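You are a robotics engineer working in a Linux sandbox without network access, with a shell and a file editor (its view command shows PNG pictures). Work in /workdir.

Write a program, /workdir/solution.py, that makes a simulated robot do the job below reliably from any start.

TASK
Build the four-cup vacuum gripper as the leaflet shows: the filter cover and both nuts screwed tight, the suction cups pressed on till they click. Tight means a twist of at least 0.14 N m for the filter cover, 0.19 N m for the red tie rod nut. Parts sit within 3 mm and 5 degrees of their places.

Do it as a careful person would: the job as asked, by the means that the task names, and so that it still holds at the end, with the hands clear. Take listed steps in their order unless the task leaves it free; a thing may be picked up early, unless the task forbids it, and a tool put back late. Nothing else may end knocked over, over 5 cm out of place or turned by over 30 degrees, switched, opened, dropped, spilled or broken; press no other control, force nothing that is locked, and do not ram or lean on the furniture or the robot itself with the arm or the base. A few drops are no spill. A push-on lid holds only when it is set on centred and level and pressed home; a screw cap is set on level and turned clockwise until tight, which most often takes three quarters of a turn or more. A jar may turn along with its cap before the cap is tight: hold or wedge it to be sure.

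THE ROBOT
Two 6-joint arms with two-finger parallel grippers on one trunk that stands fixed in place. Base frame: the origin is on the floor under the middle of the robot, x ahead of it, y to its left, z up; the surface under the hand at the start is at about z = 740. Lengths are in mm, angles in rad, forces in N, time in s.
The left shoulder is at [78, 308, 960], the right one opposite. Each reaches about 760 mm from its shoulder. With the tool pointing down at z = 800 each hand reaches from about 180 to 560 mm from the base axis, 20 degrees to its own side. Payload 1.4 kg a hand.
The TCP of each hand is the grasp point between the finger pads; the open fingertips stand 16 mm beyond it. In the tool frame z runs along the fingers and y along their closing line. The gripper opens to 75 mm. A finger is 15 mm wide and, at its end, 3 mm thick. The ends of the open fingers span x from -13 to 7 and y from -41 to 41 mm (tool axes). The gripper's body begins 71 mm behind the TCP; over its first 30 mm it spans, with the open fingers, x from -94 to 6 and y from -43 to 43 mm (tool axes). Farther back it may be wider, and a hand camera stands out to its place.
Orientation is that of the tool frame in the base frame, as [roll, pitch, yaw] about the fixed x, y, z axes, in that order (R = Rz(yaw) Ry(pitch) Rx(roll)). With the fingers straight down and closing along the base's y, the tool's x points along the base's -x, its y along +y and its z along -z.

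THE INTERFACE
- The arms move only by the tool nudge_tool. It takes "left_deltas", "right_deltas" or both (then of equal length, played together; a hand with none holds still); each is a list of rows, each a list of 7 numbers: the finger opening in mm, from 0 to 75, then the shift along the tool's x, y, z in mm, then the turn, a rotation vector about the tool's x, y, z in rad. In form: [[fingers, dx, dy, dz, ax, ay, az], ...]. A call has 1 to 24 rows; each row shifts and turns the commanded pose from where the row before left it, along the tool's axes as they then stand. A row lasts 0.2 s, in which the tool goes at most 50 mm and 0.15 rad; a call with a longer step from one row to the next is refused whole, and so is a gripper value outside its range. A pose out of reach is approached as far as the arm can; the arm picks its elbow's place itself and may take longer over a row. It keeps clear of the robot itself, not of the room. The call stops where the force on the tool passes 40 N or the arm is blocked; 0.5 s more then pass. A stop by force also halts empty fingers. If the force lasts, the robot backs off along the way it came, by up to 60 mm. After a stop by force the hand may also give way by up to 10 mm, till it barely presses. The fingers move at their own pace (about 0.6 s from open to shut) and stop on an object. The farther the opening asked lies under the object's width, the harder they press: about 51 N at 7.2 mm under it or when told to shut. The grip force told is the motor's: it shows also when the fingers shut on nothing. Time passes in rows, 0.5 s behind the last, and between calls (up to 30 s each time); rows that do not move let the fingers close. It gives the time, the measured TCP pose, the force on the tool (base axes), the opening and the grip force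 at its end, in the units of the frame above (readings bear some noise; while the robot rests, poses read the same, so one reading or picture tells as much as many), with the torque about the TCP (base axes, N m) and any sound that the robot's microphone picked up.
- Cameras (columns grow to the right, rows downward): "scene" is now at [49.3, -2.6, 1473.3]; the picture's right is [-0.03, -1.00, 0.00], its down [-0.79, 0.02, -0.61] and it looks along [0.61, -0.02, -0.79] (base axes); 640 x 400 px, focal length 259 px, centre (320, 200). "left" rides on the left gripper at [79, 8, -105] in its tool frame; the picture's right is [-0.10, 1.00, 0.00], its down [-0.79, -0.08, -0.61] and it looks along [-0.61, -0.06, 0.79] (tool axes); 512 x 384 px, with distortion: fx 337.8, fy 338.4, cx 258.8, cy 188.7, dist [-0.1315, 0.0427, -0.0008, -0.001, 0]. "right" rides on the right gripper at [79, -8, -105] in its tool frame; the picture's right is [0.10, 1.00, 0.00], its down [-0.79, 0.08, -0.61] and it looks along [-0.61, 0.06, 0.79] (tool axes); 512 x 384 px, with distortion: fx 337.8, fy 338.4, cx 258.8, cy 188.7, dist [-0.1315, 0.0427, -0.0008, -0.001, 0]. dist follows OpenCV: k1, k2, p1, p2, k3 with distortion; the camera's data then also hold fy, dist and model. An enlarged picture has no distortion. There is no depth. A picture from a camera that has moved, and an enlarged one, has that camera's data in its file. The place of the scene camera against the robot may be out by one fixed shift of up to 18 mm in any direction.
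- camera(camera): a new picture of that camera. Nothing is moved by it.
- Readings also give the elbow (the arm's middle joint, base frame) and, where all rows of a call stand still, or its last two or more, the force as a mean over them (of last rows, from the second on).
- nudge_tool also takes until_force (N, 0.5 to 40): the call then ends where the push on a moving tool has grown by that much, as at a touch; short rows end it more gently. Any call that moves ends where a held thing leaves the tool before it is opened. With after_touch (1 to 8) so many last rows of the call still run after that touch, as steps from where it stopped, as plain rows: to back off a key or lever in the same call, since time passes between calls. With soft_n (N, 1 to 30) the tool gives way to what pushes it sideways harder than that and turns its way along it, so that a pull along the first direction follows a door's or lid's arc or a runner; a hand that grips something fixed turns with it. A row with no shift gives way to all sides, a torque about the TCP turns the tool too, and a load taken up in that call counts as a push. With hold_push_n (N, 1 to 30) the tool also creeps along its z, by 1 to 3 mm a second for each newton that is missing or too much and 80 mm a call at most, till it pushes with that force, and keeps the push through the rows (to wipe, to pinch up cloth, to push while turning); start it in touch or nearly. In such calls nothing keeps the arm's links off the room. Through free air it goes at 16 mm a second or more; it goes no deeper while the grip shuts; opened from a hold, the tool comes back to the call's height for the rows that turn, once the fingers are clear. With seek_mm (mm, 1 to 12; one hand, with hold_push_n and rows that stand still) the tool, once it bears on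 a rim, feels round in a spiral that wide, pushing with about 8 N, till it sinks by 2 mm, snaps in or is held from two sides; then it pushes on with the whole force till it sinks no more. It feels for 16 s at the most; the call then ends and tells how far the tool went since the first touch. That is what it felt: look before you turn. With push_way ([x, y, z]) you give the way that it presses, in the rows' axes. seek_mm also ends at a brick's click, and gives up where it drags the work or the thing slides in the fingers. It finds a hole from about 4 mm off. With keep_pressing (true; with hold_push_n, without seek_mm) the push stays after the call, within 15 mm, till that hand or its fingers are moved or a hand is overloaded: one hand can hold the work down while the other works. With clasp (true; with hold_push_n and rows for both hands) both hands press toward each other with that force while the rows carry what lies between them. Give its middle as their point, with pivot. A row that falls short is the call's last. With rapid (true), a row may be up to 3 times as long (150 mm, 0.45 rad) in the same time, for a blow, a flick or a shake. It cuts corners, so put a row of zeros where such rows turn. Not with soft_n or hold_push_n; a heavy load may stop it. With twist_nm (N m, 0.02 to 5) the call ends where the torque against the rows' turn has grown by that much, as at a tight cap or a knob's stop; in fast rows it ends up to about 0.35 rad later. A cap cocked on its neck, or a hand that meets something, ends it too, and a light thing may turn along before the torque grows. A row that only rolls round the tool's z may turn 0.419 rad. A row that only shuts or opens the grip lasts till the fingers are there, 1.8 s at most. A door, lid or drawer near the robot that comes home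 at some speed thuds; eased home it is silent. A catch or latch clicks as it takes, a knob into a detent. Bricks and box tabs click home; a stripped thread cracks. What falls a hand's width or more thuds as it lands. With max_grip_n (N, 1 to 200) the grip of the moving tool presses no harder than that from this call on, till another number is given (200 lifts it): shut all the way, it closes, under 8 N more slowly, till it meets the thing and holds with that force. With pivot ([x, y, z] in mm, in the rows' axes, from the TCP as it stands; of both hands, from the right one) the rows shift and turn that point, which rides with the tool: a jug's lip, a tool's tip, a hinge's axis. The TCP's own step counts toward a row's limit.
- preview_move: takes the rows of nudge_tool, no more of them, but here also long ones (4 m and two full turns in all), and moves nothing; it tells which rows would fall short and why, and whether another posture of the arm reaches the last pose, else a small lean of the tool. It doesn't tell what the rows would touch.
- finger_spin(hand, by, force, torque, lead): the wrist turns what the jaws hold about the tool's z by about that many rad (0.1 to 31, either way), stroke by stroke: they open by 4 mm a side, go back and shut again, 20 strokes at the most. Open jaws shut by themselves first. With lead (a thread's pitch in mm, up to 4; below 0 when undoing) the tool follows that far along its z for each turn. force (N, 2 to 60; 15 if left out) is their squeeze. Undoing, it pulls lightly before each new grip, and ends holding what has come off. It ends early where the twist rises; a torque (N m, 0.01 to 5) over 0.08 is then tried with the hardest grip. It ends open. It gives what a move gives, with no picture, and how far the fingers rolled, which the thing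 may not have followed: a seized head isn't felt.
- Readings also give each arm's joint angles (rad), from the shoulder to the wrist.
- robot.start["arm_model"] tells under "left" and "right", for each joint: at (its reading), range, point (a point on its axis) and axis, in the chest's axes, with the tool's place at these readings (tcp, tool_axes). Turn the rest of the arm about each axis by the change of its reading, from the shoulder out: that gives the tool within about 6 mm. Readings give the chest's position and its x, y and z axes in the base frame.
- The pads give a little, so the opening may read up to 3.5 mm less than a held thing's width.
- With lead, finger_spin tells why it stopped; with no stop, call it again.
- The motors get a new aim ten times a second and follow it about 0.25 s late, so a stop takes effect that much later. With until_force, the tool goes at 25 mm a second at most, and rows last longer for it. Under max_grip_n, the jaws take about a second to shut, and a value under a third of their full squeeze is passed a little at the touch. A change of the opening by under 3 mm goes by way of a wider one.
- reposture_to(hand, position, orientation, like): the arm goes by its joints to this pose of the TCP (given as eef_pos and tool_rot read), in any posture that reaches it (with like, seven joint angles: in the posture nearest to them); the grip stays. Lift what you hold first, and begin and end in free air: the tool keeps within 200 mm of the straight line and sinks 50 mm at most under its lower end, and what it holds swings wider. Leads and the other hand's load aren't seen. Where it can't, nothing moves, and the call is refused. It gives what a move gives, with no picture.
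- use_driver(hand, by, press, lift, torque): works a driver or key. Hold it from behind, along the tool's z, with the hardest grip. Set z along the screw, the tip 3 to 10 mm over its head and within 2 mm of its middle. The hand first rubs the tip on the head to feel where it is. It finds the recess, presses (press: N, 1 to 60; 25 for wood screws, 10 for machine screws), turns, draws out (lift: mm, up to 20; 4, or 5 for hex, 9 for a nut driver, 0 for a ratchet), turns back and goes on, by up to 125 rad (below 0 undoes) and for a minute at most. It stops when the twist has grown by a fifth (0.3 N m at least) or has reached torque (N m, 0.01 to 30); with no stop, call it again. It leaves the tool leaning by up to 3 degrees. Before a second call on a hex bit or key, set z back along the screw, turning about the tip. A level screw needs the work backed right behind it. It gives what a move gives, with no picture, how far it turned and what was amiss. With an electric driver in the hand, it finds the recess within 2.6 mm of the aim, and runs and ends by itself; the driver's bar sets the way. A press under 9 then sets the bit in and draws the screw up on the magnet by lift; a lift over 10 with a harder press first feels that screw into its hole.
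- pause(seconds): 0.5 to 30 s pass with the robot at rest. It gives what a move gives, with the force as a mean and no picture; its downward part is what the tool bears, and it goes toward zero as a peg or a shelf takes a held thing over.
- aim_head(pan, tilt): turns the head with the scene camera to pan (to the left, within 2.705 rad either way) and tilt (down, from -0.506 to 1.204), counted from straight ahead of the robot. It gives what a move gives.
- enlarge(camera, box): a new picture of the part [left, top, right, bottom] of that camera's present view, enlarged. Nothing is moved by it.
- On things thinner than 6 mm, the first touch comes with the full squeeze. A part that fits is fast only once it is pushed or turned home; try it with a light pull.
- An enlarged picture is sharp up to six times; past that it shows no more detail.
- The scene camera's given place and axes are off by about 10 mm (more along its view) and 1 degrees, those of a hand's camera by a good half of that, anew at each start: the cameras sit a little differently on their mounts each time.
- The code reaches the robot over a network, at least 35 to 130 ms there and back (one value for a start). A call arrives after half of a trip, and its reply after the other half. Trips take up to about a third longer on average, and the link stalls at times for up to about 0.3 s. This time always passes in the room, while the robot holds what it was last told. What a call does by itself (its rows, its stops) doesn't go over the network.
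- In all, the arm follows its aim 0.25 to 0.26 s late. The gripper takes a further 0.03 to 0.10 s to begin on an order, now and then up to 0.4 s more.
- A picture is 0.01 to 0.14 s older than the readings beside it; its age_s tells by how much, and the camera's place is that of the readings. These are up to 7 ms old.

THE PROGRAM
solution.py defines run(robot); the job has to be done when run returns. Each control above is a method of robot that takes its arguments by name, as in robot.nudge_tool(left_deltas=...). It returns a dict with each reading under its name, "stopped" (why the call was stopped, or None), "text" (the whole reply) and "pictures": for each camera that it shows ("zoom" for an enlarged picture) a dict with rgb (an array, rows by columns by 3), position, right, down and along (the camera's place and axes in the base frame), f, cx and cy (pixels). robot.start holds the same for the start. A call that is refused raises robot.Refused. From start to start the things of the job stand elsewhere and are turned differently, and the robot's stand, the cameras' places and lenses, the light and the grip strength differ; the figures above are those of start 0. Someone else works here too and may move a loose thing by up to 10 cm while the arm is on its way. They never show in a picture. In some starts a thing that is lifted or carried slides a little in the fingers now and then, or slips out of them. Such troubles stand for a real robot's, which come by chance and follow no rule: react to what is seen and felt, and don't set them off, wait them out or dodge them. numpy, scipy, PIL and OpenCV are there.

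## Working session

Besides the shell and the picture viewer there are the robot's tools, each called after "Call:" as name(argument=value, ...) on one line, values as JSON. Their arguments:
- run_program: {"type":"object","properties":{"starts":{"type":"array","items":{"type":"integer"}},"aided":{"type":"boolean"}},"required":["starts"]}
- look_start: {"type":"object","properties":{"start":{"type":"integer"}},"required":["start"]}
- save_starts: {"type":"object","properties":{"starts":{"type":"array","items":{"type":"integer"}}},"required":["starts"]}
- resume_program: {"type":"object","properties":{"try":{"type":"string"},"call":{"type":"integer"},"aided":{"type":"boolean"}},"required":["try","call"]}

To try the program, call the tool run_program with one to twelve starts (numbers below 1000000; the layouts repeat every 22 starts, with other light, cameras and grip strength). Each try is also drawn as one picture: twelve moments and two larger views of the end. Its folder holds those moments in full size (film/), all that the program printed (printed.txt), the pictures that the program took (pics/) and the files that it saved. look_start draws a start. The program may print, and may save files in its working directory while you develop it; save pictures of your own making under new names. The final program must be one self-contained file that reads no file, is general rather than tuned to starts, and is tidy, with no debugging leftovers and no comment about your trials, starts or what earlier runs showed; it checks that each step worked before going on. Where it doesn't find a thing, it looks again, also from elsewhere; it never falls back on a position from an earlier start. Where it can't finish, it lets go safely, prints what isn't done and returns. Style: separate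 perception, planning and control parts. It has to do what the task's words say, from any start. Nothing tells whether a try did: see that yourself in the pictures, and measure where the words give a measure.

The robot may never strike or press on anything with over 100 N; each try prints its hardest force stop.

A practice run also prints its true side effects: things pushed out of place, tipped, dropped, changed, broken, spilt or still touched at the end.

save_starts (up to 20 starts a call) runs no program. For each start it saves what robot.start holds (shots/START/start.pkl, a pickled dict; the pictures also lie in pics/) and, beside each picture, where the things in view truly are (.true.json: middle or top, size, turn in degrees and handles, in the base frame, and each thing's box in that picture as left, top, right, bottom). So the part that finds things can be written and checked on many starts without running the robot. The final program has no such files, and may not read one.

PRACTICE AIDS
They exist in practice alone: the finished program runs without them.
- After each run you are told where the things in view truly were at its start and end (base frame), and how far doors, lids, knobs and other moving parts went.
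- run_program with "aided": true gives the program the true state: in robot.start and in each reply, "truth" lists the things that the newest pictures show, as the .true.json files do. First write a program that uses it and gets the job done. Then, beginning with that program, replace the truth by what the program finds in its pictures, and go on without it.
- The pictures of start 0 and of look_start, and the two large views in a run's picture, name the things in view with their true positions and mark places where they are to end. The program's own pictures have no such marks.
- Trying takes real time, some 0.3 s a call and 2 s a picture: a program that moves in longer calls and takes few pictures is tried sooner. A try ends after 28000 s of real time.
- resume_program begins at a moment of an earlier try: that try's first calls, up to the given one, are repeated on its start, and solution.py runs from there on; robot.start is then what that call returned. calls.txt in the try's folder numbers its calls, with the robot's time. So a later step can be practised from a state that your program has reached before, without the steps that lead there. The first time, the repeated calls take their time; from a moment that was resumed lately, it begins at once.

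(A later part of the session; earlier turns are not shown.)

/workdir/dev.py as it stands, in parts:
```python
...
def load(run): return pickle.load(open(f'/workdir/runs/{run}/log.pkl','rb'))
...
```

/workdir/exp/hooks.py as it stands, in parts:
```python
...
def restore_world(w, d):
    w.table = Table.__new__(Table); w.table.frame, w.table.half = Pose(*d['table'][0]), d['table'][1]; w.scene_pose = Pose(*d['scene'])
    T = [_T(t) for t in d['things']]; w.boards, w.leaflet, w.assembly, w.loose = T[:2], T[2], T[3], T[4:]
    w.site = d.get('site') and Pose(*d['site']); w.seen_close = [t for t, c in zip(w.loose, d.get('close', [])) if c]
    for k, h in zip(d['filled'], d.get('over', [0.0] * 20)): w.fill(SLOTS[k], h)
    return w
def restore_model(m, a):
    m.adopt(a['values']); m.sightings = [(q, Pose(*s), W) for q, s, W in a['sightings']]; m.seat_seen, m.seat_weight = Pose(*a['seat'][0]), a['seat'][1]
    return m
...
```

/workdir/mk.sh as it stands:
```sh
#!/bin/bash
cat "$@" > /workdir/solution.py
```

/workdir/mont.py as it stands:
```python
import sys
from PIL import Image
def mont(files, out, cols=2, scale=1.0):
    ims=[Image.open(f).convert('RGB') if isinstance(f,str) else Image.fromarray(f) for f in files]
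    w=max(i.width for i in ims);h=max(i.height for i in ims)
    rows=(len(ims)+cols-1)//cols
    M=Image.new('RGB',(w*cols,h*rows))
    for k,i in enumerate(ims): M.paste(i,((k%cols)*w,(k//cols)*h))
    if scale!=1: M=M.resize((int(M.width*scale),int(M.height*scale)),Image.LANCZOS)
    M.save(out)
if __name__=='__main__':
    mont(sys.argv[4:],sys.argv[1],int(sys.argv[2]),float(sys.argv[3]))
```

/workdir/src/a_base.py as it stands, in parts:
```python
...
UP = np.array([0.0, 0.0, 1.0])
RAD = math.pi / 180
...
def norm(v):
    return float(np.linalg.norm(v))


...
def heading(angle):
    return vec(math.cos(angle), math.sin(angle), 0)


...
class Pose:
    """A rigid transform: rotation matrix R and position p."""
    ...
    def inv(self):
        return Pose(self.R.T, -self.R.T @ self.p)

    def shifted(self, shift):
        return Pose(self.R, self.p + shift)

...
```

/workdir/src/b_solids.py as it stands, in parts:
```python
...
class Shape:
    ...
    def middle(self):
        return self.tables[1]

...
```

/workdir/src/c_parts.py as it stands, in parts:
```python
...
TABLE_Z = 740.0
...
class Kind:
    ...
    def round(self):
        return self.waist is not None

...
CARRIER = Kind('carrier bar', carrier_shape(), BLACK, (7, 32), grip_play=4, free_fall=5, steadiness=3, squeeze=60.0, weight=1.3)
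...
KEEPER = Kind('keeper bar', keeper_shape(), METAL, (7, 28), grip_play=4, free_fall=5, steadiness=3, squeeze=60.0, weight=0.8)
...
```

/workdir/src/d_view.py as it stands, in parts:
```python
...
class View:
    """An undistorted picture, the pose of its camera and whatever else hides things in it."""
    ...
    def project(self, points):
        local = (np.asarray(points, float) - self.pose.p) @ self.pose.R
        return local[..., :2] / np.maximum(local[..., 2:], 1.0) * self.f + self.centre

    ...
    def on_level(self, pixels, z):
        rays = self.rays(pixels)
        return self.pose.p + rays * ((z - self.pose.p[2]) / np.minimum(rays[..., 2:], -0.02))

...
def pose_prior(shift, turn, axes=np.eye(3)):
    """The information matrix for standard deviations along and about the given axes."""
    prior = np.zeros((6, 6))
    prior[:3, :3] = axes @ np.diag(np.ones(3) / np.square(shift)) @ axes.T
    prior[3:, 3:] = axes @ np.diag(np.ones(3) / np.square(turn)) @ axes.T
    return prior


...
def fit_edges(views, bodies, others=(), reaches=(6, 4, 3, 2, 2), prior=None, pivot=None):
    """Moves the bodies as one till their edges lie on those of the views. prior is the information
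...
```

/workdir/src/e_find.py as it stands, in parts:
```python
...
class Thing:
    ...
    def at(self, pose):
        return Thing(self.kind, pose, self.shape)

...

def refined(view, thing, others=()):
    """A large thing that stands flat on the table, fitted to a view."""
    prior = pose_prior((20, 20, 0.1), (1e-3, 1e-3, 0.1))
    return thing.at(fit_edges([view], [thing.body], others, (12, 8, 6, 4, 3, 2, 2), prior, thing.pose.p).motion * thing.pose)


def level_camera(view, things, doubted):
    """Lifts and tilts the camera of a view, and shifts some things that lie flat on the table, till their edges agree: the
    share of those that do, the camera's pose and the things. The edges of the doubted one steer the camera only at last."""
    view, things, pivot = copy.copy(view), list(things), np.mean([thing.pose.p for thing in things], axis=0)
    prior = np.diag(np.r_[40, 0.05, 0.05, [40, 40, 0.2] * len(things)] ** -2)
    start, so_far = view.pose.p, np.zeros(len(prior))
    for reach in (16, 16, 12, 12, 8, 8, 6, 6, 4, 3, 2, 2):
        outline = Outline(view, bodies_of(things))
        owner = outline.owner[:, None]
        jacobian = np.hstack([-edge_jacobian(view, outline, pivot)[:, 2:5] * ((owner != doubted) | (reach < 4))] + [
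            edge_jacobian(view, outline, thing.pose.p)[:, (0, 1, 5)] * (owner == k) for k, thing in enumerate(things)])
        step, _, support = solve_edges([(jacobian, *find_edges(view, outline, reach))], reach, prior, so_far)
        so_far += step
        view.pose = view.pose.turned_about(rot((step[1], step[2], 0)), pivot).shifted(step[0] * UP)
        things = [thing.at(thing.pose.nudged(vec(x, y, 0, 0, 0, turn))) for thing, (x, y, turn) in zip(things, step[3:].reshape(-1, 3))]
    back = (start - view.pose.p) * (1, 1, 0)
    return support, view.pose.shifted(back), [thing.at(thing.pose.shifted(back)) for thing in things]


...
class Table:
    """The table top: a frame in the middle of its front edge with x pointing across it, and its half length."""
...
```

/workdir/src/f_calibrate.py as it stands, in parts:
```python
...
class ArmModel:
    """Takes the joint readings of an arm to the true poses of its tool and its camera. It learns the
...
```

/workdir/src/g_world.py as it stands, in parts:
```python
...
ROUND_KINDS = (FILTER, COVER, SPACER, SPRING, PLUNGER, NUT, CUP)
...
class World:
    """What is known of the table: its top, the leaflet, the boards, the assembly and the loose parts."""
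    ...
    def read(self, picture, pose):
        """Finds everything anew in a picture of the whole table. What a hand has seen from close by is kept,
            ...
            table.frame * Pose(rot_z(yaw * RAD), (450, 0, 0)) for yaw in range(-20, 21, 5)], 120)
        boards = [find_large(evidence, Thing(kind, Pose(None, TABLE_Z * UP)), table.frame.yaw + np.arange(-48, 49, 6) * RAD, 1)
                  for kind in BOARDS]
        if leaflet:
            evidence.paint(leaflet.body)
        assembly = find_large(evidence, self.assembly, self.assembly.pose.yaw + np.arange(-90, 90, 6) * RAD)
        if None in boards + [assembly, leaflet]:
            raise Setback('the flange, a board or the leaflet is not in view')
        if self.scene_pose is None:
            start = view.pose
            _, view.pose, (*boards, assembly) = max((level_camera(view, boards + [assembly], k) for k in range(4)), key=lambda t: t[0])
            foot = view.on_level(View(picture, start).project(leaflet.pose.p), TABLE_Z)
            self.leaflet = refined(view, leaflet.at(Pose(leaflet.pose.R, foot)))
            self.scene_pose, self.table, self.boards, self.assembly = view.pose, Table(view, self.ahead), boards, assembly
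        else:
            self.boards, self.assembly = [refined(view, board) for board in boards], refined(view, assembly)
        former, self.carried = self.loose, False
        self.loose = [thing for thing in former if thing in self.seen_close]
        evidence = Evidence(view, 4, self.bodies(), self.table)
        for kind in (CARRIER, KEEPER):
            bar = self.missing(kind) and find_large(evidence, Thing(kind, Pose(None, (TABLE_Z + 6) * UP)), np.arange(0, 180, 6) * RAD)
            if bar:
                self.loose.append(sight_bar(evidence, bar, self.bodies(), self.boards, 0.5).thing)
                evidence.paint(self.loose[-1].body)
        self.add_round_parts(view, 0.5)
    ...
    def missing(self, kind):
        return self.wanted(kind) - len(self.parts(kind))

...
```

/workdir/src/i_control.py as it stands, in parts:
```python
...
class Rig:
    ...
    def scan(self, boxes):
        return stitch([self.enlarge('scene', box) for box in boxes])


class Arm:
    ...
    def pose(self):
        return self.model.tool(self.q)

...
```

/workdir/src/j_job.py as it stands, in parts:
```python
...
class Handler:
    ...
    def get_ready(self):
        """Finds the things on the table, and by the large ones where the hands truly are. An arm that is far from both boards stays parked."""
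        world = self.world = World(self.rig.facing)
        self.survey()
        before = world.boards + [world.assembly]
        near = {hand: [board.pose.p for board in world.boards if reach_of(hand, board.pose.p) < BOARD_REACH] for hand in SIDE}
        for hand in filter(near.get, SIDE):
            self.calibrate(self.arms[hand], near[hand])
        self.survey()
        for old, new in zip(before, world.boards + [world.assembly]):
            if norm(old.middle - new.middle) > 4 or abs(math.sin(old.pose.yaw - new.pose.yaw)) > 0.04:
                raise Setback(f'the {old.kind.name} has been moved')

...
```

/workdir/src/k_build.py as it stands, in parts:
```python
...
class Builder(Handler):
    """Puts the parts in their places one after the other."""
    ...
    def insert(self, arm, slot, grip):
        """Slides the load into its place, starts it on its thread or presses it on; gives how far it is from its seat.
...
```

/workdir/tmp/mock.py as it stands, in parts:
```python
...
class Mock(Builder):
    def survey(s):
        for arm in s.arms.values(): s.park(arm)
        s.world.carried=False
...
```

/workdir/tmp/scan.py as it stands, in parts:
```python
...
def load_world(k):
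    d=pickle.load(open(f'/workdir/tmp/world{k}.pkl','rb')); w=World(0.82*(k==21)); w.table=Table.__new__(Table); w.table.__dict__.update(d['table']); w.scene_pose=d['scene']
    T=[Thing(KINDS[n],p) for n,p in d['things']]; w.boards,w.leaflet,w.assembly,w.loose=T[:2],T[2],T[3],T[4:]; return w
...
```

```bash
cd /workdir && ls -la . src tmp exp | head -120; for r in runs/036_* runs/035_*; do echo -n "$r:$(ls $r | wc -l) "; done; echo; du -sh runs shots; wc -l solution.py src/*.py; grep -c "turning_ranges\|has_dropped_in" solution.py src/h_plan.py src/k_build.py
```

```text
.:
total 236
drwxr-xr-x  10 agent agent   4096 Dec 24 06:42 .
drwxr-xr-x  22 root  root    4096 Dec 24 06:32 ..
drwxr-xr-x   2 agent agent   4096 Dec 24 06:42 __pycache__
-rw-r--r--   1 agent agent   1383 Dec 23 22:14 dev.py
drwxr-xr-x   2 agent agent   4096 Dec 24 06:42 exp
-rwxr-xr-x   1 agent agent     44 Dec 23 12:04 mk.sh
-rw-r--r--   1 agent agent   8370 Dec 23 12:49 models0.py
-rw-r--r--   1 agent agent    569 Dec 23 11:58 mont.py
drwxr-xr-x   2 agent agent   4096 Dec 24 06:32 pics
-rwxr-xr-x   1 agent agent    116 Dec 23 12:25 py
-rwxr-xr-x   1 agent agent    305 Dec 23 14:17 rs.sh
drwxr-xr-x 156 agent agent   4096 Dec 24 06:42 runs
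-rw-r--r--   1 agent agent   2028 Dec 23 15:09 shapefit.py
drwxr-xr-x  26 agent agent   4096 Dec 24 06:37 shots
-rw-r--r--   1 agent agent 161096 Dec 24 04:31 solution.py
drwxr-xr-x   2 agent agent   4096 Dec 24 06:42 src
drwxr-xr-x   3 agent agent   4096 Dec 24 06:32 start0
drwxr-xr-x  10 agent agent   4096 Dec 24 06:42 tmp

exp:
total 76
drwxr-xr-x  2 agent agent 4096 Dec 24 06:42 .
drwxr-xr-x 10 agent agent 4096 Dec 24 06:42 ..
-rw-r--r--  1 agent agent 1363 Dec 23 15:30 common.py
-rw-r--r--  1 agent agent  709 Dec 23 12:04 e1.py
-rw-r--r--  1 agent agent 1497 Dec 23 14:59 e10.py
-rw-r--r--  1 agent agent 1402 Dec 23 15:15 e11.py
-rw-r--r--  1 agent agent 1898 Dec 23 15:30 e12.py
-rw-r--r--  1 agent agent 1225 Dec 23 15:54 e13.py
-rw-r--r--  1 agent agent 1781 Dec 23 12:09 e2.py
-rw-r--r--  1 agent agent 2130 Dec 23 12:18 e3.py
-rw-r--r--  1 agent agent  808 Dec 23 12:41 e4.py
-rw-r--r--  1 agent agent  719 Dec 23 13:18 e5.py
-rw-r--r--  1 agent agent 2190 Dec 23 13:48 e6.py
-rw-r--r--  1 agent agent 3589 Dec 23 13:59 e7.py
-rw-r--r--  1 agent agent 2105 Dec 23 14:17 e8.py
-rw-r--r--  1 agent agent 4218 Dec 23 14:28 e9.py
-rw-r--r--  1 agent agent 6279 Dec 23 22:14 hooks.py

src:
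total 176
drwxr-xr-x  2 agent agent  4096 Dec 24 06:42 .
drwxr-xr-x 10 agent agent  4096 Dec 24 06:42 ..
-rw-r--r--  1 agent agent  7317 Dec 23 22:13 a_base.py
-rw-r--r--  1 agent agent  8716 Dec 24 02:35 b_solids.py
-rw-r--r--  1 agent agent 10630 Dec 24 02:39 c_parts.py
-rw-r--r--  1 agent agent 11965 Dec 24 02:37 d_view.py
-rw-r--r--  1 agent agent 22790 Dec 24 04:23 e_find.py
-rw-r--r--  1 agent agent  6155 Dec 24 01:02 f_calibrate.py
-rw-r--r--  1 agent agent 10899 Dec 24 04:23 g_world.py
-rw-r--r--  1 agent agent 31619 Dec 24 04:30 h_plan.py
-rw-r--r--  1 agent agent 10541 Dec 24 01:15 i_control.py
-rw-r--r--  1 agent agent 15341 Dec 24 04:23 j_job.py
-rw-r--r--  1 agent agent 18844 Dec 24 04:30 k_build.py

tmp:
total 20036
drwxr-xr-x 10 agent agent    4096 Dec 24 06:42 .
drwxr-xr-x 10 agent agent    4096 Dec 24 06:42 ..
drwxr-xr-x  2 agent agent    4096 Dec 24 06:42 __pycache__
-rw-r--r--  1 agent agent 1096728 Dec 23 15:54 a.png
-rw-r--r--  1 agent agent     680 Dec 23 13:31 a.py
-rw-r--r--  1 agent agent    2408 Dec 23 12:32 arm1.py
-rw-r--r--  1 agent agent 3126630 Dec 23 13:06 b.png
-rw-r--r--  1 agent agent    2401 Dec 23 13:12 cal2.py
-rw-r--r--  1 agent agent   15079 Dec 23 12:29 cal_007_start3.pkl
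-rw-r--r--  1 agent agent   15080 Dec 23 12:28 cal_007_start5.pkl
-rw-r--r--  1 agent agent   15071 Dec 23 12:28 cal_007_start7.pkl
-rw-r--r--  1 agent agent    2887 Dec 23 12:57 det.py
-rw-r--r--  1 agent agent    4047 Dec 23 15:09 dims.py
-rw-r--r--  1 agent agent     251 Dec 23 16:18 ed.py
-rw-r--r--  1 agent agent    1645 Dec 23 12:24 fing.py
-rw-r--r--  1 agent agent    1654 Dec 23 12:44 fing2.py
-rw-r--r--  1 agent agent    1096 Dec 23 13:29 greys.py
-rw-r--r--  1 agent agent     508 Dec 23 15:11 inhand.py
-rw-r--r--  1 agent agent    1297 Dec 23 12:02 kin0.py
-rw-r--r--  1 agent agent     869 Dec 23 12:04 kin1.py
-rw-r--r--  1 agent agent     893 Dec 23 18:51 ls.py
-rw-r--r--  1 agent agent     501 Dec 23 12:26 m1.py
-rw-r--r--  1 agent agent     614 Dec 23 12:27 m2.py
-rw-r--r--  1 agent agent     977 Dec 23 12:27 m3.py
-rw-r--r--  1 agent agent    4260 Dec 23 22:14 mock.py
-rw-r--r--  1 agent agent     275 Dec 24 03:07 o1.txt
-rw-r--r--  1 agent agent     307 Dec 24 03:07 o2.txt
-rw-r--r--  1 agent agent    1229 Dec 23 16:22 o3.txt
-rw-r--r--  1 agent agent    1119 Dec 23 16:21 o5.txt
-rw-r--r--  1 agent agent    7179 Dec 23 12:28 o7.txt
-rw-r--r--  1 agent agent    1899 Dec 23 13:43 plan1.py
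-rw-r--r--  1 agent agent     705 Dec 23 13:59 plan2.py
-rw-r--r--  1 agent agent    1142 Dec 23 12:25 reg.py
-rw-r--r--  1 agent agent 2634815 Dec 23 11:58 s0.png
-rw-r--r--  1 agent agent 2641647 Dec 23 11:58 s1.png
-rw-r--r--  1 agent agent    1338 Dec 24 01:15 scan.py
-rw-r--r--  1 agent agent  323873 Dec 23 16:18 scan0.jpg
-rw-r--r--  1 agent agent  378494 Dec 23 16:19 scan1.jpg
-rw-r--r--  1 agent agent  345610 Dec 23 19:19 scan10.jpg
-rw-r--r--  1 agent agent  227806 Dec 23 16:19 scan11.jpg
-rw-r--r--  1 agent agent  298226 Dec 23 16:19 scan12.jpg
-rw-r--r--  1 agent agent  233024 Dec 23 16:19 scan13.jpg
-rw-r--r--  1 agent agent  290842 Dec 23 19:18 scan14.jpg
-rw-r--r--  1 agent agent  383843 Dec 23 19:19 scan15.jpg
-rw-r--r--  1 agent agent  326364 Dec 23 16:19 scan16.jpg
-rw-r--r--  1 agent agent  324814 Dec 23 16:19 scan17.jpg
-rw-r--r--  1 agent agent  235789 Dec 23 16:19 scan18.jpg
-rw-r--r--  1 agent agent  300302 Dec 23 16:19 scan19.jpg
-rw-r--r--  1 agent agent  295696 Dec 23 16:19 scan2.jpg
-rw-r--r--  1 agent agent  293831 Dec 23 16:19 scan3.jpg
-rw-r--r--  1 agent agent  349660 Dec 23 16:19 scan4.jpg
-rw-r--r--  1 agent agent  264672 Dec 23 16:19 scan5.jpg
-rw-r--r--  1 agent agent  234386 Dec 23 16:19 scan6.jpg
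-rw-r--r--  1 agent agent  377399 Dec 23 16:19 scan7.jpg
-rw-r--r--  1 agent agent  371320 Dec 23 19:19 scan8.jpg
-rw-r--r--  1 agent agent  296604 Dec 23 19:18 scan9.jpg
-rw-r--r--  1 agent agent    1348 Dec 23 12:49 spr.py
drwxr-xr-x  2 agent agent    4096 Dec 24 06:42 src_022
drwxr-xr-x  2 agent agent    4096 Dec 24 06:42 src_025
drwxr-xr-x  2 agent agent    4096 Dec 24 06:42 src_026
drwxr-xr-x  2 agent agent    4096 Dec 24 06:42 src_031
runs/036_start104:0 runs/036_start175:0 runs/036_start66:0 runs/036_start72:0 runs/036_start74:0 runs/036_start78:0 runs/036_start83:0 runs/036_start84:0 runs/036_start85:0 runs/036_start91:0 runs/036_start93:0 runs/036_start97:0 runs/035_start54:0 runs/035_start63:0 runs/035_start64:0 runs/035_start67:0 runs/035_start68:0 runs/035_start70:0 runs/035_start71:0 runs/035_start73:0 runs/035_start77:0 runs/035_start79:0 runs/035_start80:0 runs/035_start81:0 
1.9G	runs
56M	shots
  3071 solution.py
   203 src/a_base.py
   178 src/b_solids.py
   198 src/c_parts.py
   231 src/d_view.py
   428 src/e_find.py
   125 src/f_calibrate.py
   206 src/g_world.py
   542 src/h_plan.py
   215 src/i_control.py
   299 src/j_job.py
   360 src/k_build.py
  6056 total
solution.py:5
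src/h_plan.py:2
src/k_build.py:3
```

```bash
cd /workdir && ls tmp | tr '\n' ' '; echo; for r in runs/*; do n=$(ls $r | wc -l); [ $n -gt 0 ] && echo -n "${r#runs/}:$n "; done; echo; cat src/*.py exp/hooks.py | diff - solution.py && echo same; ls shots shots/3 shots/3/pics; cat rs.sh dev.py tmp/scan.py; free -g | head -2; nproc
```

```text
__pycache__ a.png a.py arm1.py b.png cal2.py cal_007_start3.pkl cal_007_start5.pkl cal_007_start7.pkl det.py dims.py ed.py fing.py fing2.py greys.py inhand.py kin0.py kin1.py ls.py m1.py m2.py m3.py mock.py o1.txt o2.txt o3.txt o5.txt o7.txt plan1.py plan2.py reg.py s0.png s1.png scan.py scan0.jpg scan1.jpg scan10.jpg scan11.jpg scan12.jpg scan13.jpg scan14.jpg scan15.jpg scan16.jpg scan17.jpg scan18.jpg scan19.jpg scan2.jpg scan3.jpg scan4.jpg scan5.jpg scan6.jpg scan7.jpg scan8.jpg scan9.jpg spr.py src_022 src_025 src_026 src_031 src_032 src_035 src_036 why.py world0.pkl world1.pkl world10.pkl world11.pkl world12.pkl world13.pkl world14.pkl world15.pkl world16.pkl world17.pkl world18.pkl world19.pkl world2.pkl world3.pkl world4.pkl world5.pkl world6.pkl world7.pkl world8.pkl world9.pkl z0.png z16.png 
001_start0:5 003_start0:4 004_start0:5 004_start1:5 004_start2:5 004_start3:5 005_start0:5 005_start16:5 006_start0:5 006_start16:4 007_start3:4 007_start5:4 007_start7:4 008_start3:1 009_start5:5 010_start5:5 011_start0:6 011_start1:6 011_start2:6 011_start3:6 011_start4:6 011_start5:6 011_start6:6 011_start7:6 011_start8:6 011_start9:6 012_start10:6 012_start11:6 012_start12:6 012_start13:6 012_start14:6 012_start15:6 012_start16:6 012_start17:6 012_start18:6 012_start19:6 013_start5:60 013_start7:60 014_start5:113 014_start7:119 015_start5:7 016_start5:111 016_start7:183 017_start5:110 018_start5:8 019_start7:65 020_start5:6 021_start0:86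 021_start10:70 021_start11:66 021_start12:86 021_start17:70 021_start18:72 021_start19:45 021_start2:82 021_start3:74 021_start5:58 021_start6:68 021_start7:66 027_start21:1 
same
shots:
0
1
10
11
12
13
14
15
16
17
18
19
2
20
21
3
4
43
5
6
65
7
8
9

shots/3:
pics
start.pkl

shots/3/pics:
000_left.json
000_left.png
000_left.true.json
000_right.json
000_right.png
000_right.true.json
000_scene.json
000_scene.png
000_scene.true.json
#!/bin/bash
# rs.sh state.pkl exp.py : builds a solution that resumes from a state
cd /workdir; cat src/*.py exp/hooks.py > solution.py
python3 -c "
import sys,zlib,base64;print('BLOB=',repr(base64.b64encode(zlib.compress(open('$1','rb').read())).decode()))" >> solution.py
shift; cat "$@" >> solution.py
import sys,pickle,glob,os,time
import numpy as np
np.set_printoptions(precision=2,suppress=True,linewidth=200)
for _f in sorted(glob.glob('/workdir/src/*.py')):
    exec(compile(open(_f).read(),_f,'exec'),globals())
from mont import mont
def load(run): return pickle.load(open(f'/workdir/runs/{run}/log.pkl','rb'))
def readpose(r,h): return Pose(Rotation.from_euler('xyz', r[h+'_tool_rot']).as_matrix(), r[h+'_eef_pos'])
def readq(r,h): return np.delete(np.array(r[h+'_joint angles']),2)
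def campose(p): return Pose(Rotation.from_matrix(np.c_[p['right'],p['down'],p['along']]).as_matrix(),p['position'])
def draw(view,bodies,others=(),z=1,g=.8,im=None,col=(255,0,255)):
    if im is None:
        im=(255*np.clip(view.rgb/np.percentile(view.rgb,99.5),0,1)**g).astype(np.uint8); im=cv2.resize(im,None,fx=z,fy=z,interpolation=cv2.INTER_CUBIC)
    if bodies:
        o=Outline(view,bodies,others,3)
        for p in (o.pixels+.5)*z-.5: im[int(round(p[1])),int(round(p[0]))]=col
    return im
import io
_h=open('/workdir/exp/hooks.py').read()
exec(_h[_h.index('KINDS = {'):_h.index('def resumed')])
def rec(f):
    d=pickle.load(open(f,'rb')); w=restore_world(World(0),d['state']); a=d['state']['arms'][d['hand']]; m=restore_model(ArmModel(d['hand']),a)
    v=View(d['picture'],Pose(*d['pose']),a['balance'],[(hand_shape(d['width'],0.7),m.mount.inv())])
    return w,m,v,d,_T(a['load'])
from dev import *
def scan(k):
    f=glob.glob(f'/workdir/runs/01[12]_start{k}/scan.pkl')[0]; pic,R,p=pickle.load(open(f,'rb')); pic['rgb']=pic['rgb'].astype(np.float32); return pic,Pose(R,p)
KINDS={k.name:k for k in BOARDS+[LEAFLET,FLANGE,CARRIER,KEEPER]+list(ROUND_KINDS)}
def dump_world(w): return dict(table=w.table.__dict__,scene=w.scene_pose,things=[(t.kind.name,t.pose) for t in w.things()])
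def load_world(k):
    d=pickle.load(open(f'/workdir/tmp/world{k}.pkl','rb')); w=World(0.82*(k==21)); w.table=Table.__new__(Table); w.table.__dict__.update(d['table']); w.scene_pose=d['scene']
    T=[Thing(KINDS[n],p) for n,p in d['things']]; w.boards,w.leaflet,w.assembly,w.loose=T[:2],T[2],T[3],T[4:]; return w
if __name__=='__main__':
    for k in map(int,sys.argv[1:]):
        t0=time.time(); w=World(0); w.read(*scan(k)); v=w.view; pickle.dump(dump_world(w),open(f'tmp/world{k}.pkl','wb'))
        L=w.table.frame.inv()*w.leaflet.pose
        print(k,'%.0fs'%(time.time()-t0),'front',w.table.frame.p[:2].round(),round(w.table.half),'leaflet',L.p[:2].round(),round(L.yaw/RAD),[(kd.name,w.missing(kd)) for kd in ROUND_KINDS+(CARRIER,KEEPER) if w.missing(kd)],[(t.kind.name,'lying' if t.lying else 'inv') for t in w.loose if t.lying or t.inverted],flush=True)
        cv2.imwrite(f'tmp/scan{k}.jpg',draw(v,w.bodies())[...,::-1],[1,92])
               total        used        free      shared  buff/cache   available
Mem:               3           0           3           0           0           3
2
```

```bash
cd /workdir && cat > final.sh <<'EOF'
#!/bin/bash
cd /workdir; out=${1:-solution.py}; cat src/*.py | grep -v '#dev$' > $out; python3 -m py_compile $out && wc -l $out
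EOF
cat > tmp/lg.sh <<'EOF'
#!/bin/bash
awk -F'[][ ]' -v a=$2 -v b=$3 '$2>=a && $2<=b' runs/$1/log.txt | sed -E 's/ +/ /g; s/\[ /[/g; s/ \]/]/g; s/^\[([0-9]+) [0-9]+s\]/\1/' | cut -c1-${4:-170}
EOF
cat > tmp/mv.sh <<'EOF'
#!/bin/bash
awk -F'[][ ]' -v a=$2 -v b=$3 '$2>=a && $2<=b' runs/$1/moves.txt | sed -E "s/'push_way': [^}]*//; s/; the commanded pose.*//" | cut -c1-${4:-200}
EOF
cat > tmp/x.py <<'EOF'
import sys; sys.path.insert(0,'/workdir')
from dev import *
def st(f):
    d=pickle.load(open(f,'rb')); d=d.get('state',d); w=restore_world(World(0),d); M={h:restore_model(ArmModel(h),a) for h,a in d['arms'].items()}; return w,M
EOF
chmod +x final.sh tmp/*.sh; ./final.sh tmp/final_try.py; grep -n "#dev" tmp/final_try.py | head -3; rm -rf tmp/src_036; cp -r src tmp/src_036
cat > exp/e50.py <<'EOF'

def run(robot):
    b = Builder(robot)
    for k in range(2):
        b.survey()
        for t in b.world.boards + [b.world.assembly]: print(t.kind.name, t.middle.round(1), round(t.pose.yaw / RAD, 2))
EOF
./mk.sh src/*.py exp/hooks.py exp/e50.py; cat tmp/mock.py | head -3; ls runs/021_start3 | head -5
```

```text
2942 tmp/final_try.py
import dev, sys, time, traceback
from dev import *
from tmp.scan import load_world
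calls.txt
film.png
log.txt
moves.txt
printed.txt
```

Call:
run_program(starts=[91], aided=true)

```text
start 91: the program ran to its end; ended at 23 s after 36 calls; force stops 0; side effects: none; picture: runs/037_start91/film.png
truly, at the start (base frame, mm): gripper flange middle [547.0, 50.0, 796.0], turned -90.0 degrees; filter element middle [447.0, 548.0, 753.0], turned 22.0 degrees; spacer tube middle [696.0, 62.0, 762.0], turned -7.0 degrees; spacer tube middle [540.0, 561.0, 762.0], turned 101.0 degrees; carrier bar middle [500.0, 439.0, 766.0], turned -1.0 degrees; keeper bar middle [404.0, 266.0, 752.0], turned 66.0 degrees; coil spring middle [457.0, -88.0, 750.0], turned 137.0 degrees; cup plunger middle [629.0, 69.0, 770.0], turned -28.0 degrees; coil spring middle [298.0, -92.0, 750.0], turned 137.0 degrees; cup plunger middle [646.0, -50.0, 770.0], turned -52.0 degrees; coil spring middle [432.0, -178.0, 758.0], turned -169.0 degrees; cup plunger middle [413.0, -249.0, 778.0], turned 145.0 degrees; coil spring middle [364.0, -325.0, 758.0], turned -141.0 degrees; cup plunger middle [527.0, -384.0, 770.0], turned -2.0 degrees; filter cover middle [515.0, 189.0, 752.0], turned 41.0 degrees; red tie rod nut middle [373.0, -38.0, 755.0], turned 166.0 degrees
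truly, at the end (base frame, mm): gripper flange middle [547.0, 50.0, 796.0], turned -90.0 degrees; filter element middle [447.0, 548.0, 753.0], turned 22.0 degrees; spacer tube middle [696.0, 62.0, 762.0], turned -7.0 degrees; spacer tube middle [540.0, 561.0, 762.0], turned 101.0 degrees; carrier bar middle [500.0, 439.0, 766.0], turned -1.0 degrees; keeper bar middle [404.0, 266.0, 752.0], turned 66.0 degrees; coil spring middle [457.0, -88.0, 750.0], turned 137.0 degrees; cup plunger middle [629.0, 69.0, 770.0], turned -28.0 degrees; coil spring middle [298.0, -92.0, 750.0], turned 137.0 degrees; cup plunger middle [646.0, -50.0, 770.0], turned -52.0 degrees; coil spring middle [432.0, -178.0, 758.0], turned -169.0 degrees; cup plunger middle [413.0, -249.0, 778.0], turned 145.0 degrees; coil spring middle [364.0, -325.0, 758.0], turned -141.0 degrees; cup plunger middle [527.0, -384.0, 770.0], turned -2.0 degrees; filter cover middle [515.0, 189.0, 752.0], turned 41.0 degrees; red tie rod nut middle [373.0, -38.0, 755.0], turned 166.0 degrees
green board [524.7 358.9 751. ] -1.72
beige board [ 511.4 -251.8  753. ] -0.34
flange [563.7  53.6 796. ] -89.77
green board [512.9 359.3 751. ] -1.74
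beige board [ 511.4 -251.8  753. ] -0.34
flange [563.7  53.6 796. ] -89.77
```

```bash
cd /workdir && ls runs/037_start91; ./py -c "
import cv2,glob,numpy as np
f=sorted(glob.glob('runs/037_start91/*scan.jpg')); a,b=[cv2.imread(x) for x in f[:2]]; print(a.shape)
h,w=a.shape[:2]; cv2.imwrite('tmp/a.png',np.vstack([a[:,:w*6//10],b[:,:w*6//10]]))"
```

```text
calls.txt
film
film.png
log.txt
moves.txt
pics
printed.txt
solution.py
v0019_scan.jpg
v0019_scan.pkl
v0036_scan.jpg
v0036_scan.pkl
(836, 2560, 3)
```

View /workdir/tmp/a.png

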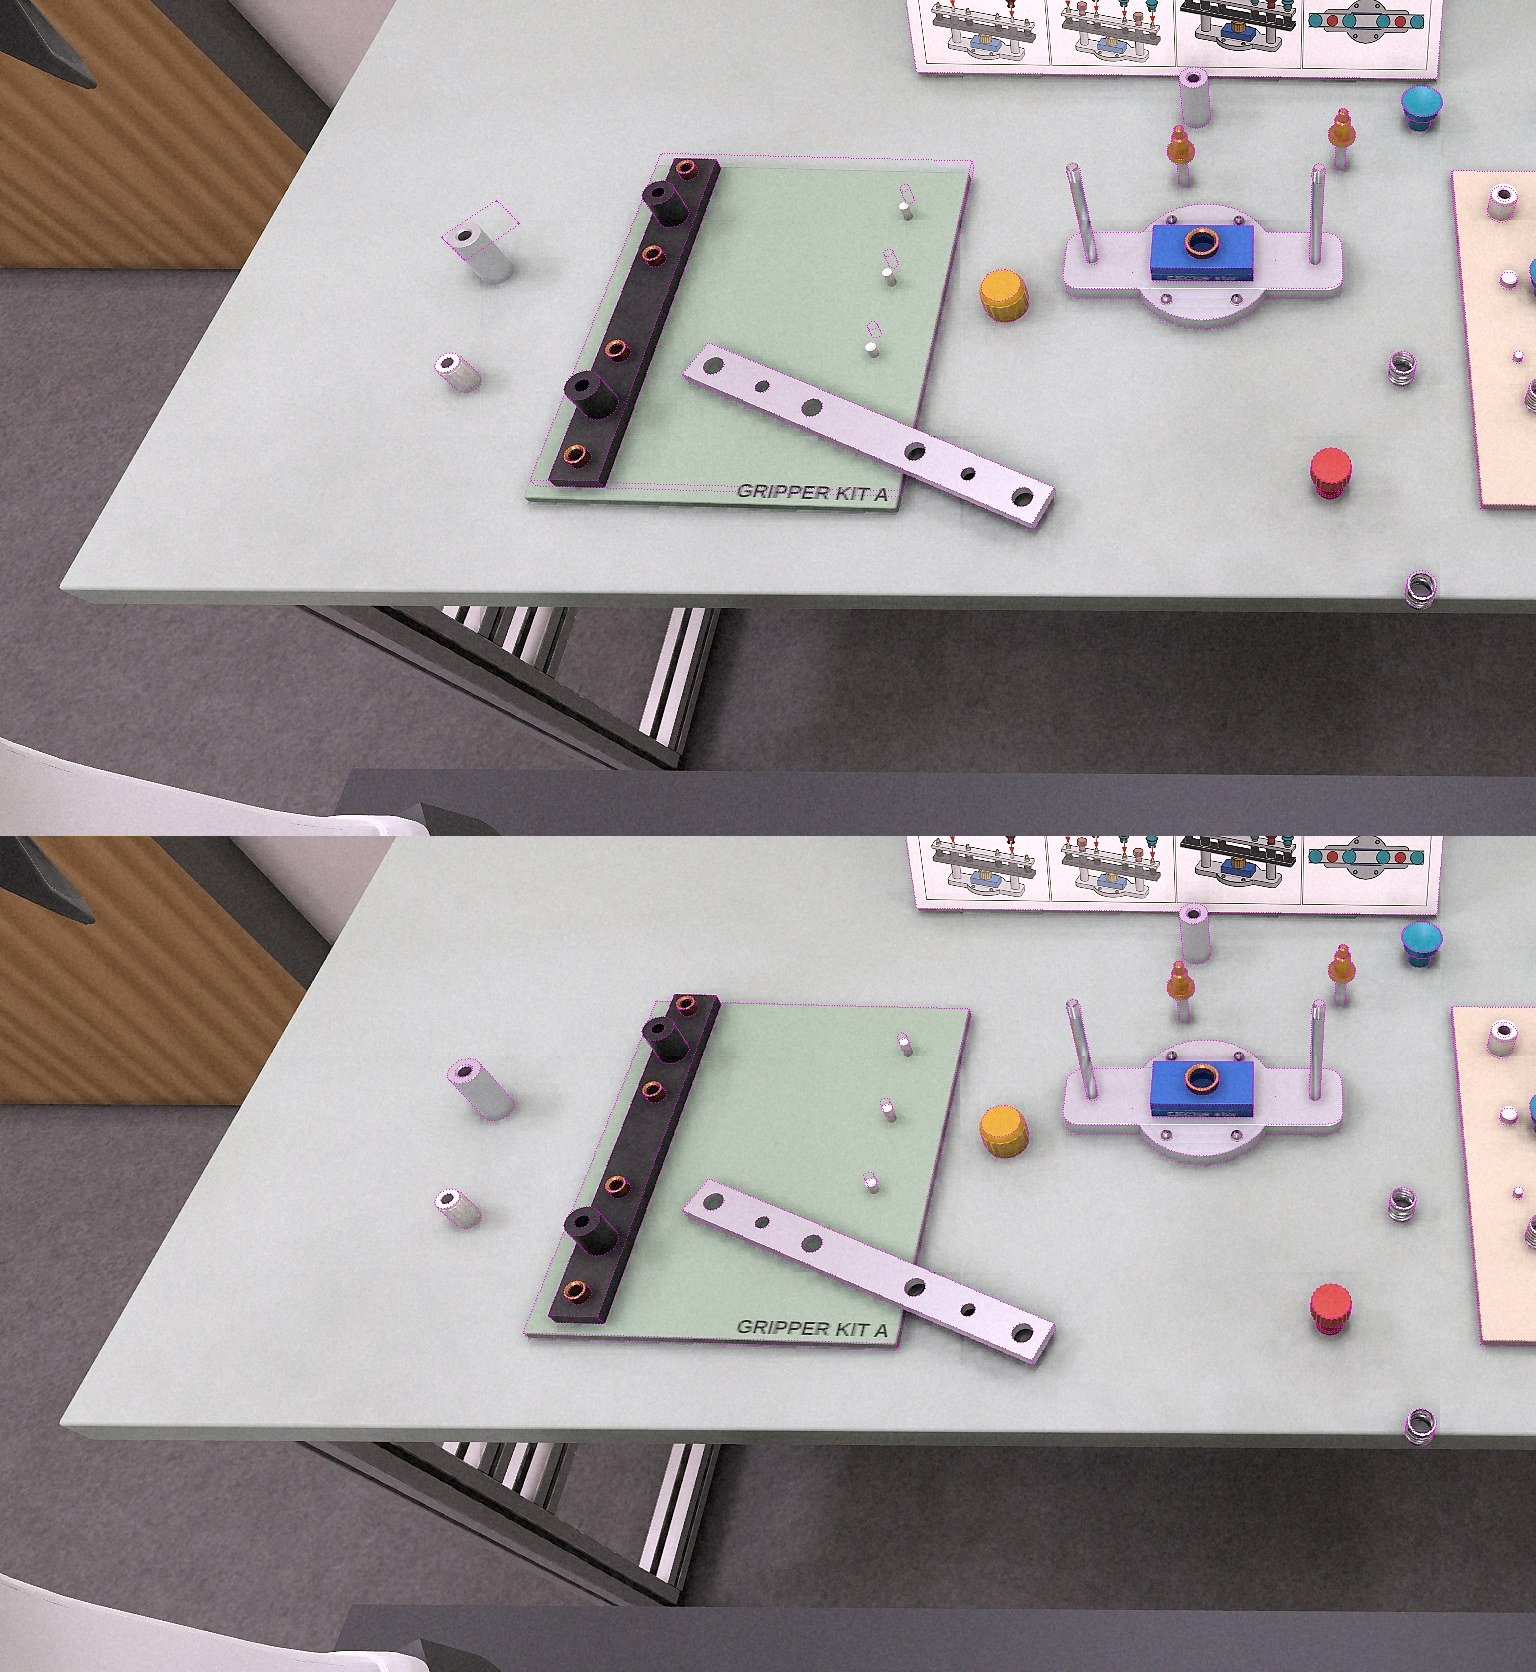

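```bash
cd /workdir && cat > tmp/p3.py <<'EOF'
import sys; sys.path.insert(0,'/workdir')
from tmp.ed import *
cut('src/e_find.py','def refined(','def level_camera','''def refined(view, thing):
    """A large thing that stands flat on the table, fitted to a view from a few places round about."""
    def fitted(pose):
        prior = pose_prior((20, 20, 0.1), (1e-3, 1e-3, 0.1))
        fit = fit_edges([view], [(thing.shape, pose)], (), (12, 8, 6, 4, 3, 2, 2), prior, pose.p)
        return fit.support, fit.motion * pose

    shifts = [0 * UP] + [10 * heading(thing.pose.yaw + k * math.pi / 2) for k in range(4)]
    return thing.at(max((fitted(thing.pose.shifted(shift)) for shift in shifts), key=lambda t: t[0])[1])


''')
cut('src/g_world.py','        if self.scene_pose is None:','        former, self.carried','''        large = boards + [assembly]
        if self.scene_pose is None:
            start = view.pose
            _, view.pose, large = max((level_camera(view, large, k) for k in range(4)), key=lambda t: t[0])
            _, view.pose, large = level_camera(view, [refined(view, thing) for thing in large])
            foot = view.on_level(View(picture, start).project(leaflet.pose.p), TABLE_Z)
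            self.leaflet = refined(view, leaflet.at(Pose(leaflet.pose.R, foot)))
            self.scene_pose, self.table = view.pose, Table(view, self.ahead)
        *self.boards, self.assembly = [refined(view, thing) for thing in large]
''')
sub('src/e_find.py','def level_camera(view, things, doubted):','def level_camera(view, things, doubted=-1):')
sub('src/j_job.py','''        world = self.world = World(self.rig.facing)
        self.survey()
''','''        world = self.world = self.world if self.setbacks % 2 else World(self.rig.facing)
        self.survey()
''')
EOF
cp tmp/world3.pkl tmp/world3.bak; cat > tmp/z.py <<'EOF'
import sys; sys.path.insert(0,'/workdir')
from tmp.scan import *
def sc(k):
    if k<90: return scan(k)
    d=pickle.load(open('runs/037_start91/v0019_scan.pkl','rb')); pic=dict(d['picture'],rgb=d['picture']['rgb'].astype(np.float32))
    return pic,Pose(Rotation.from_matrix(np.c_[pic['right'],pic['down'],pic['along']]).as_matrix(),pic['position'])
for k in map(int,sys.argv[1:]):
    t0=time.time(); w=World(0); w.read(*sc(k)); t1=time.time()-t0; v=w.view
    sup=[round(fit_edges([v],[t.body],(),(2,),pose_prior(0.01,1e-5)).support,2) for t in w.boards+[w.assembly,w.leaflet]]
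    old=load_world(k%22); dd=[round(norm(a.middle-b.middle),1) for a,b in zip(w.boards+[w.assembly,w.leaflet],old.boards+[old.assembly,old.leaflet])]
    print(k,'%.0fs'%t1,*sup,'|',*dd,'| edge',round(min(w.table.frame.inv()(t.middle)[0] for t in w.loose),1),[(kd.name,w.missing(kd)) for kd in ROUND_KINDS+(CARRIER,KEEPER) if w.missing(kd)],w.boards[0].middle.round(1),flush=True)
EOF
./py tmp/p3.py; grep -n "refined(" src/*.py; (./py tmp/z.py 91 0 1 2 3 4 5 6 7 8 9 > tmp/y1.txt 2>&1 & ./py tmp/z.py 10 11 12 13 14 15 16 17 18 19 > tmp/y2.txt 2>&1; wait); cat tmp/y1.txt tmp/y2.txt | cut -c1-170
```

```text
src/e_find.py:366:def refined(view, thing):
src/g_world.py:102:            _, view.pose, large = level_camera(view, [refined(view, thing) for thing in large])
src/g_world.py:104:            self.leaflet = refined(view, leaflet.at(Pose(leaflet.pose.R, foot)))
src/g_world.py:106:        *self.boards, self.assembly = [refined(view, thing) for thing in large]
Traceback (most recent call last):
  File "/workdir/tmp/z.py", line 8, in <module>
    t0=time.time(); w=World(0); w.read(*sc(k)); t1=time.time()-t0; v=w.view
                                        ~~^^^
  File "/workdir/tmp/z.py", line 6, in sc
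    return pic,Pose(Rotation.from_matrix(np.c_[pic['right'],pic['down'],pic['along']]).as_matrix(),pic['position'])
                                               ~~~^^^^^^^^^
KeyError: 'right'
10 14s 0.65 0.7 0.8 0.9 | 9.3 9.1 9.5 10.2 | edge 38.3 [] [396.5 438.8 751. ]
11 12s 0.77 0.8 0.79 0.93 | 4.4 4.4 4.3 4.4 | edge 34.1 [] [422.2 349.8 751. ]
12 11s 0.71 0.73 0.8 0.99 | 6.8 6.5 6.9 7.2 | edge 43.5 [] [495.1 399.9 751. ]
13 11s 0.73 0.78 0.83 0.93 | 4.9 5.2 5.2 5.3 | edge 11.9 [] [426.9 313.2 751. ]
14 13s 0.73 0.76 0.81 0.98 | 5.9 5.7 5.7 5.7 | edge 26.6 [] [503.2 287.1 751. ]
15 14s 0.66 0.72 0.74 0.97 | 8.6 8.6 8.5 8.2 | edge 44.8 [] [527.1 397.4 751. ]
16 14s 0.65 0.74 0.77 0.92 | 18.3 18.1 18.0 17.7 | edge 43.0 [] [471.8 369.5 751. ]
17 13s 0.75 0.72 0.78 0.84 | 8.2 5.3 5.7 6.0 | edge 45.4 [] [355.5 271.8 751. ]
18 13s 0.73 0.79 0.83 0.84 | 8.9 8.8 8.8 9.1 | edge 15.9 [] [399.1 325.9 751. ]
19 16s 0.57 0.71 0.77 0.9 | 9.7 10.1 9.8 9.8 | edge 44.6 [] [477.3 484.4 751. ]
```

```bash
cd /workdir && ls runs/037_start91/pics | head -12; sed -i "s|    return pic,Pose(Rotation.from_matrix(np.c_\[pic.*|    import json; return pic,picture_pose(json.load(open(sorted(glob.glob('runs/037_start91/pics/*scene.json'))[-1])))|" tmp/z.py; (./py tmp/z.py 91 0 1 2 3 > tmp/y1.txt 2>&1 & ./py tmp/z.py 4 5 6 7 8 9 > tmp/y2.txt 2>&1; wait); cat tmp/y1.txt tmp/y2.txt | cut -c1-170
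```

```text
000_left.json
000_left.png
000_right.json
000_right.png
000_scene.json
000_scene.png
004_scene.json
004_scene.png
005_zoom.json
005_zoom.png
006_zoom.json
006_zoom.png
91 14s 0.72 0.73 0.8 0.93 | 36.7 32.4 34.7 35.0 | edge 2.3 [] [512.2 359.1 751. ]
0 15s 0.69 0.74 0.81 0.93 | 6.6 6.5 6.5 6.4 | edge 33.1 [] [488.8 300.8 751. ]
1 17s 0.69 0.74 0.8 0.99 | 10.3 8.1 8.1 8.8 | edge 20.6 [] [571.4 333.7 751. ]
2 14s 0.7 0.74 0.81 0.89 | 10.0 9.8 9.9 9.8 | edge 27.8 [] [442.9 357.4 751. ]
3 14s 0.75 0.77 0.84 0.91 | 8.9 8.8 9.0 9.2 | edge 2.1 [] [485.7 350.  751. ]
4 16s 0.7 0.68 0.79 0.93 | 10.6 10.3 10.5 10.4 | edge 39.1 [] [479.9 263.3 751. ]
5 14s 0.68 0.75 0.8 0.87 | 2.8 3.1 3.3 3.7 | edge 26.8 [] [413.9 301.1 751. ]
6 14s 0.53 0.74 0.79 0.92 | 2.5 1.3 1.3 1.6 | edge 42.2 [] [469.2 448.7 751. ]
7 15s 0.7 0.76 0.79 0.99 | 3.7 3.8 3.7 3.5 | edge 40.9 [] [460.6 361.3 751. ]
8 16s 0.73 0.7 0.78 0.96 | 17.2 17.6 17.3 17.4 | edge 36.0 [] [441.3 415.9 751. ]
9 16s 0.75 0.71 0.81 0.97 | 16.1 15.7 15.3 15.0 | edge 23.6 [('spring', 1)] [476.3 327.7 751. ]
```

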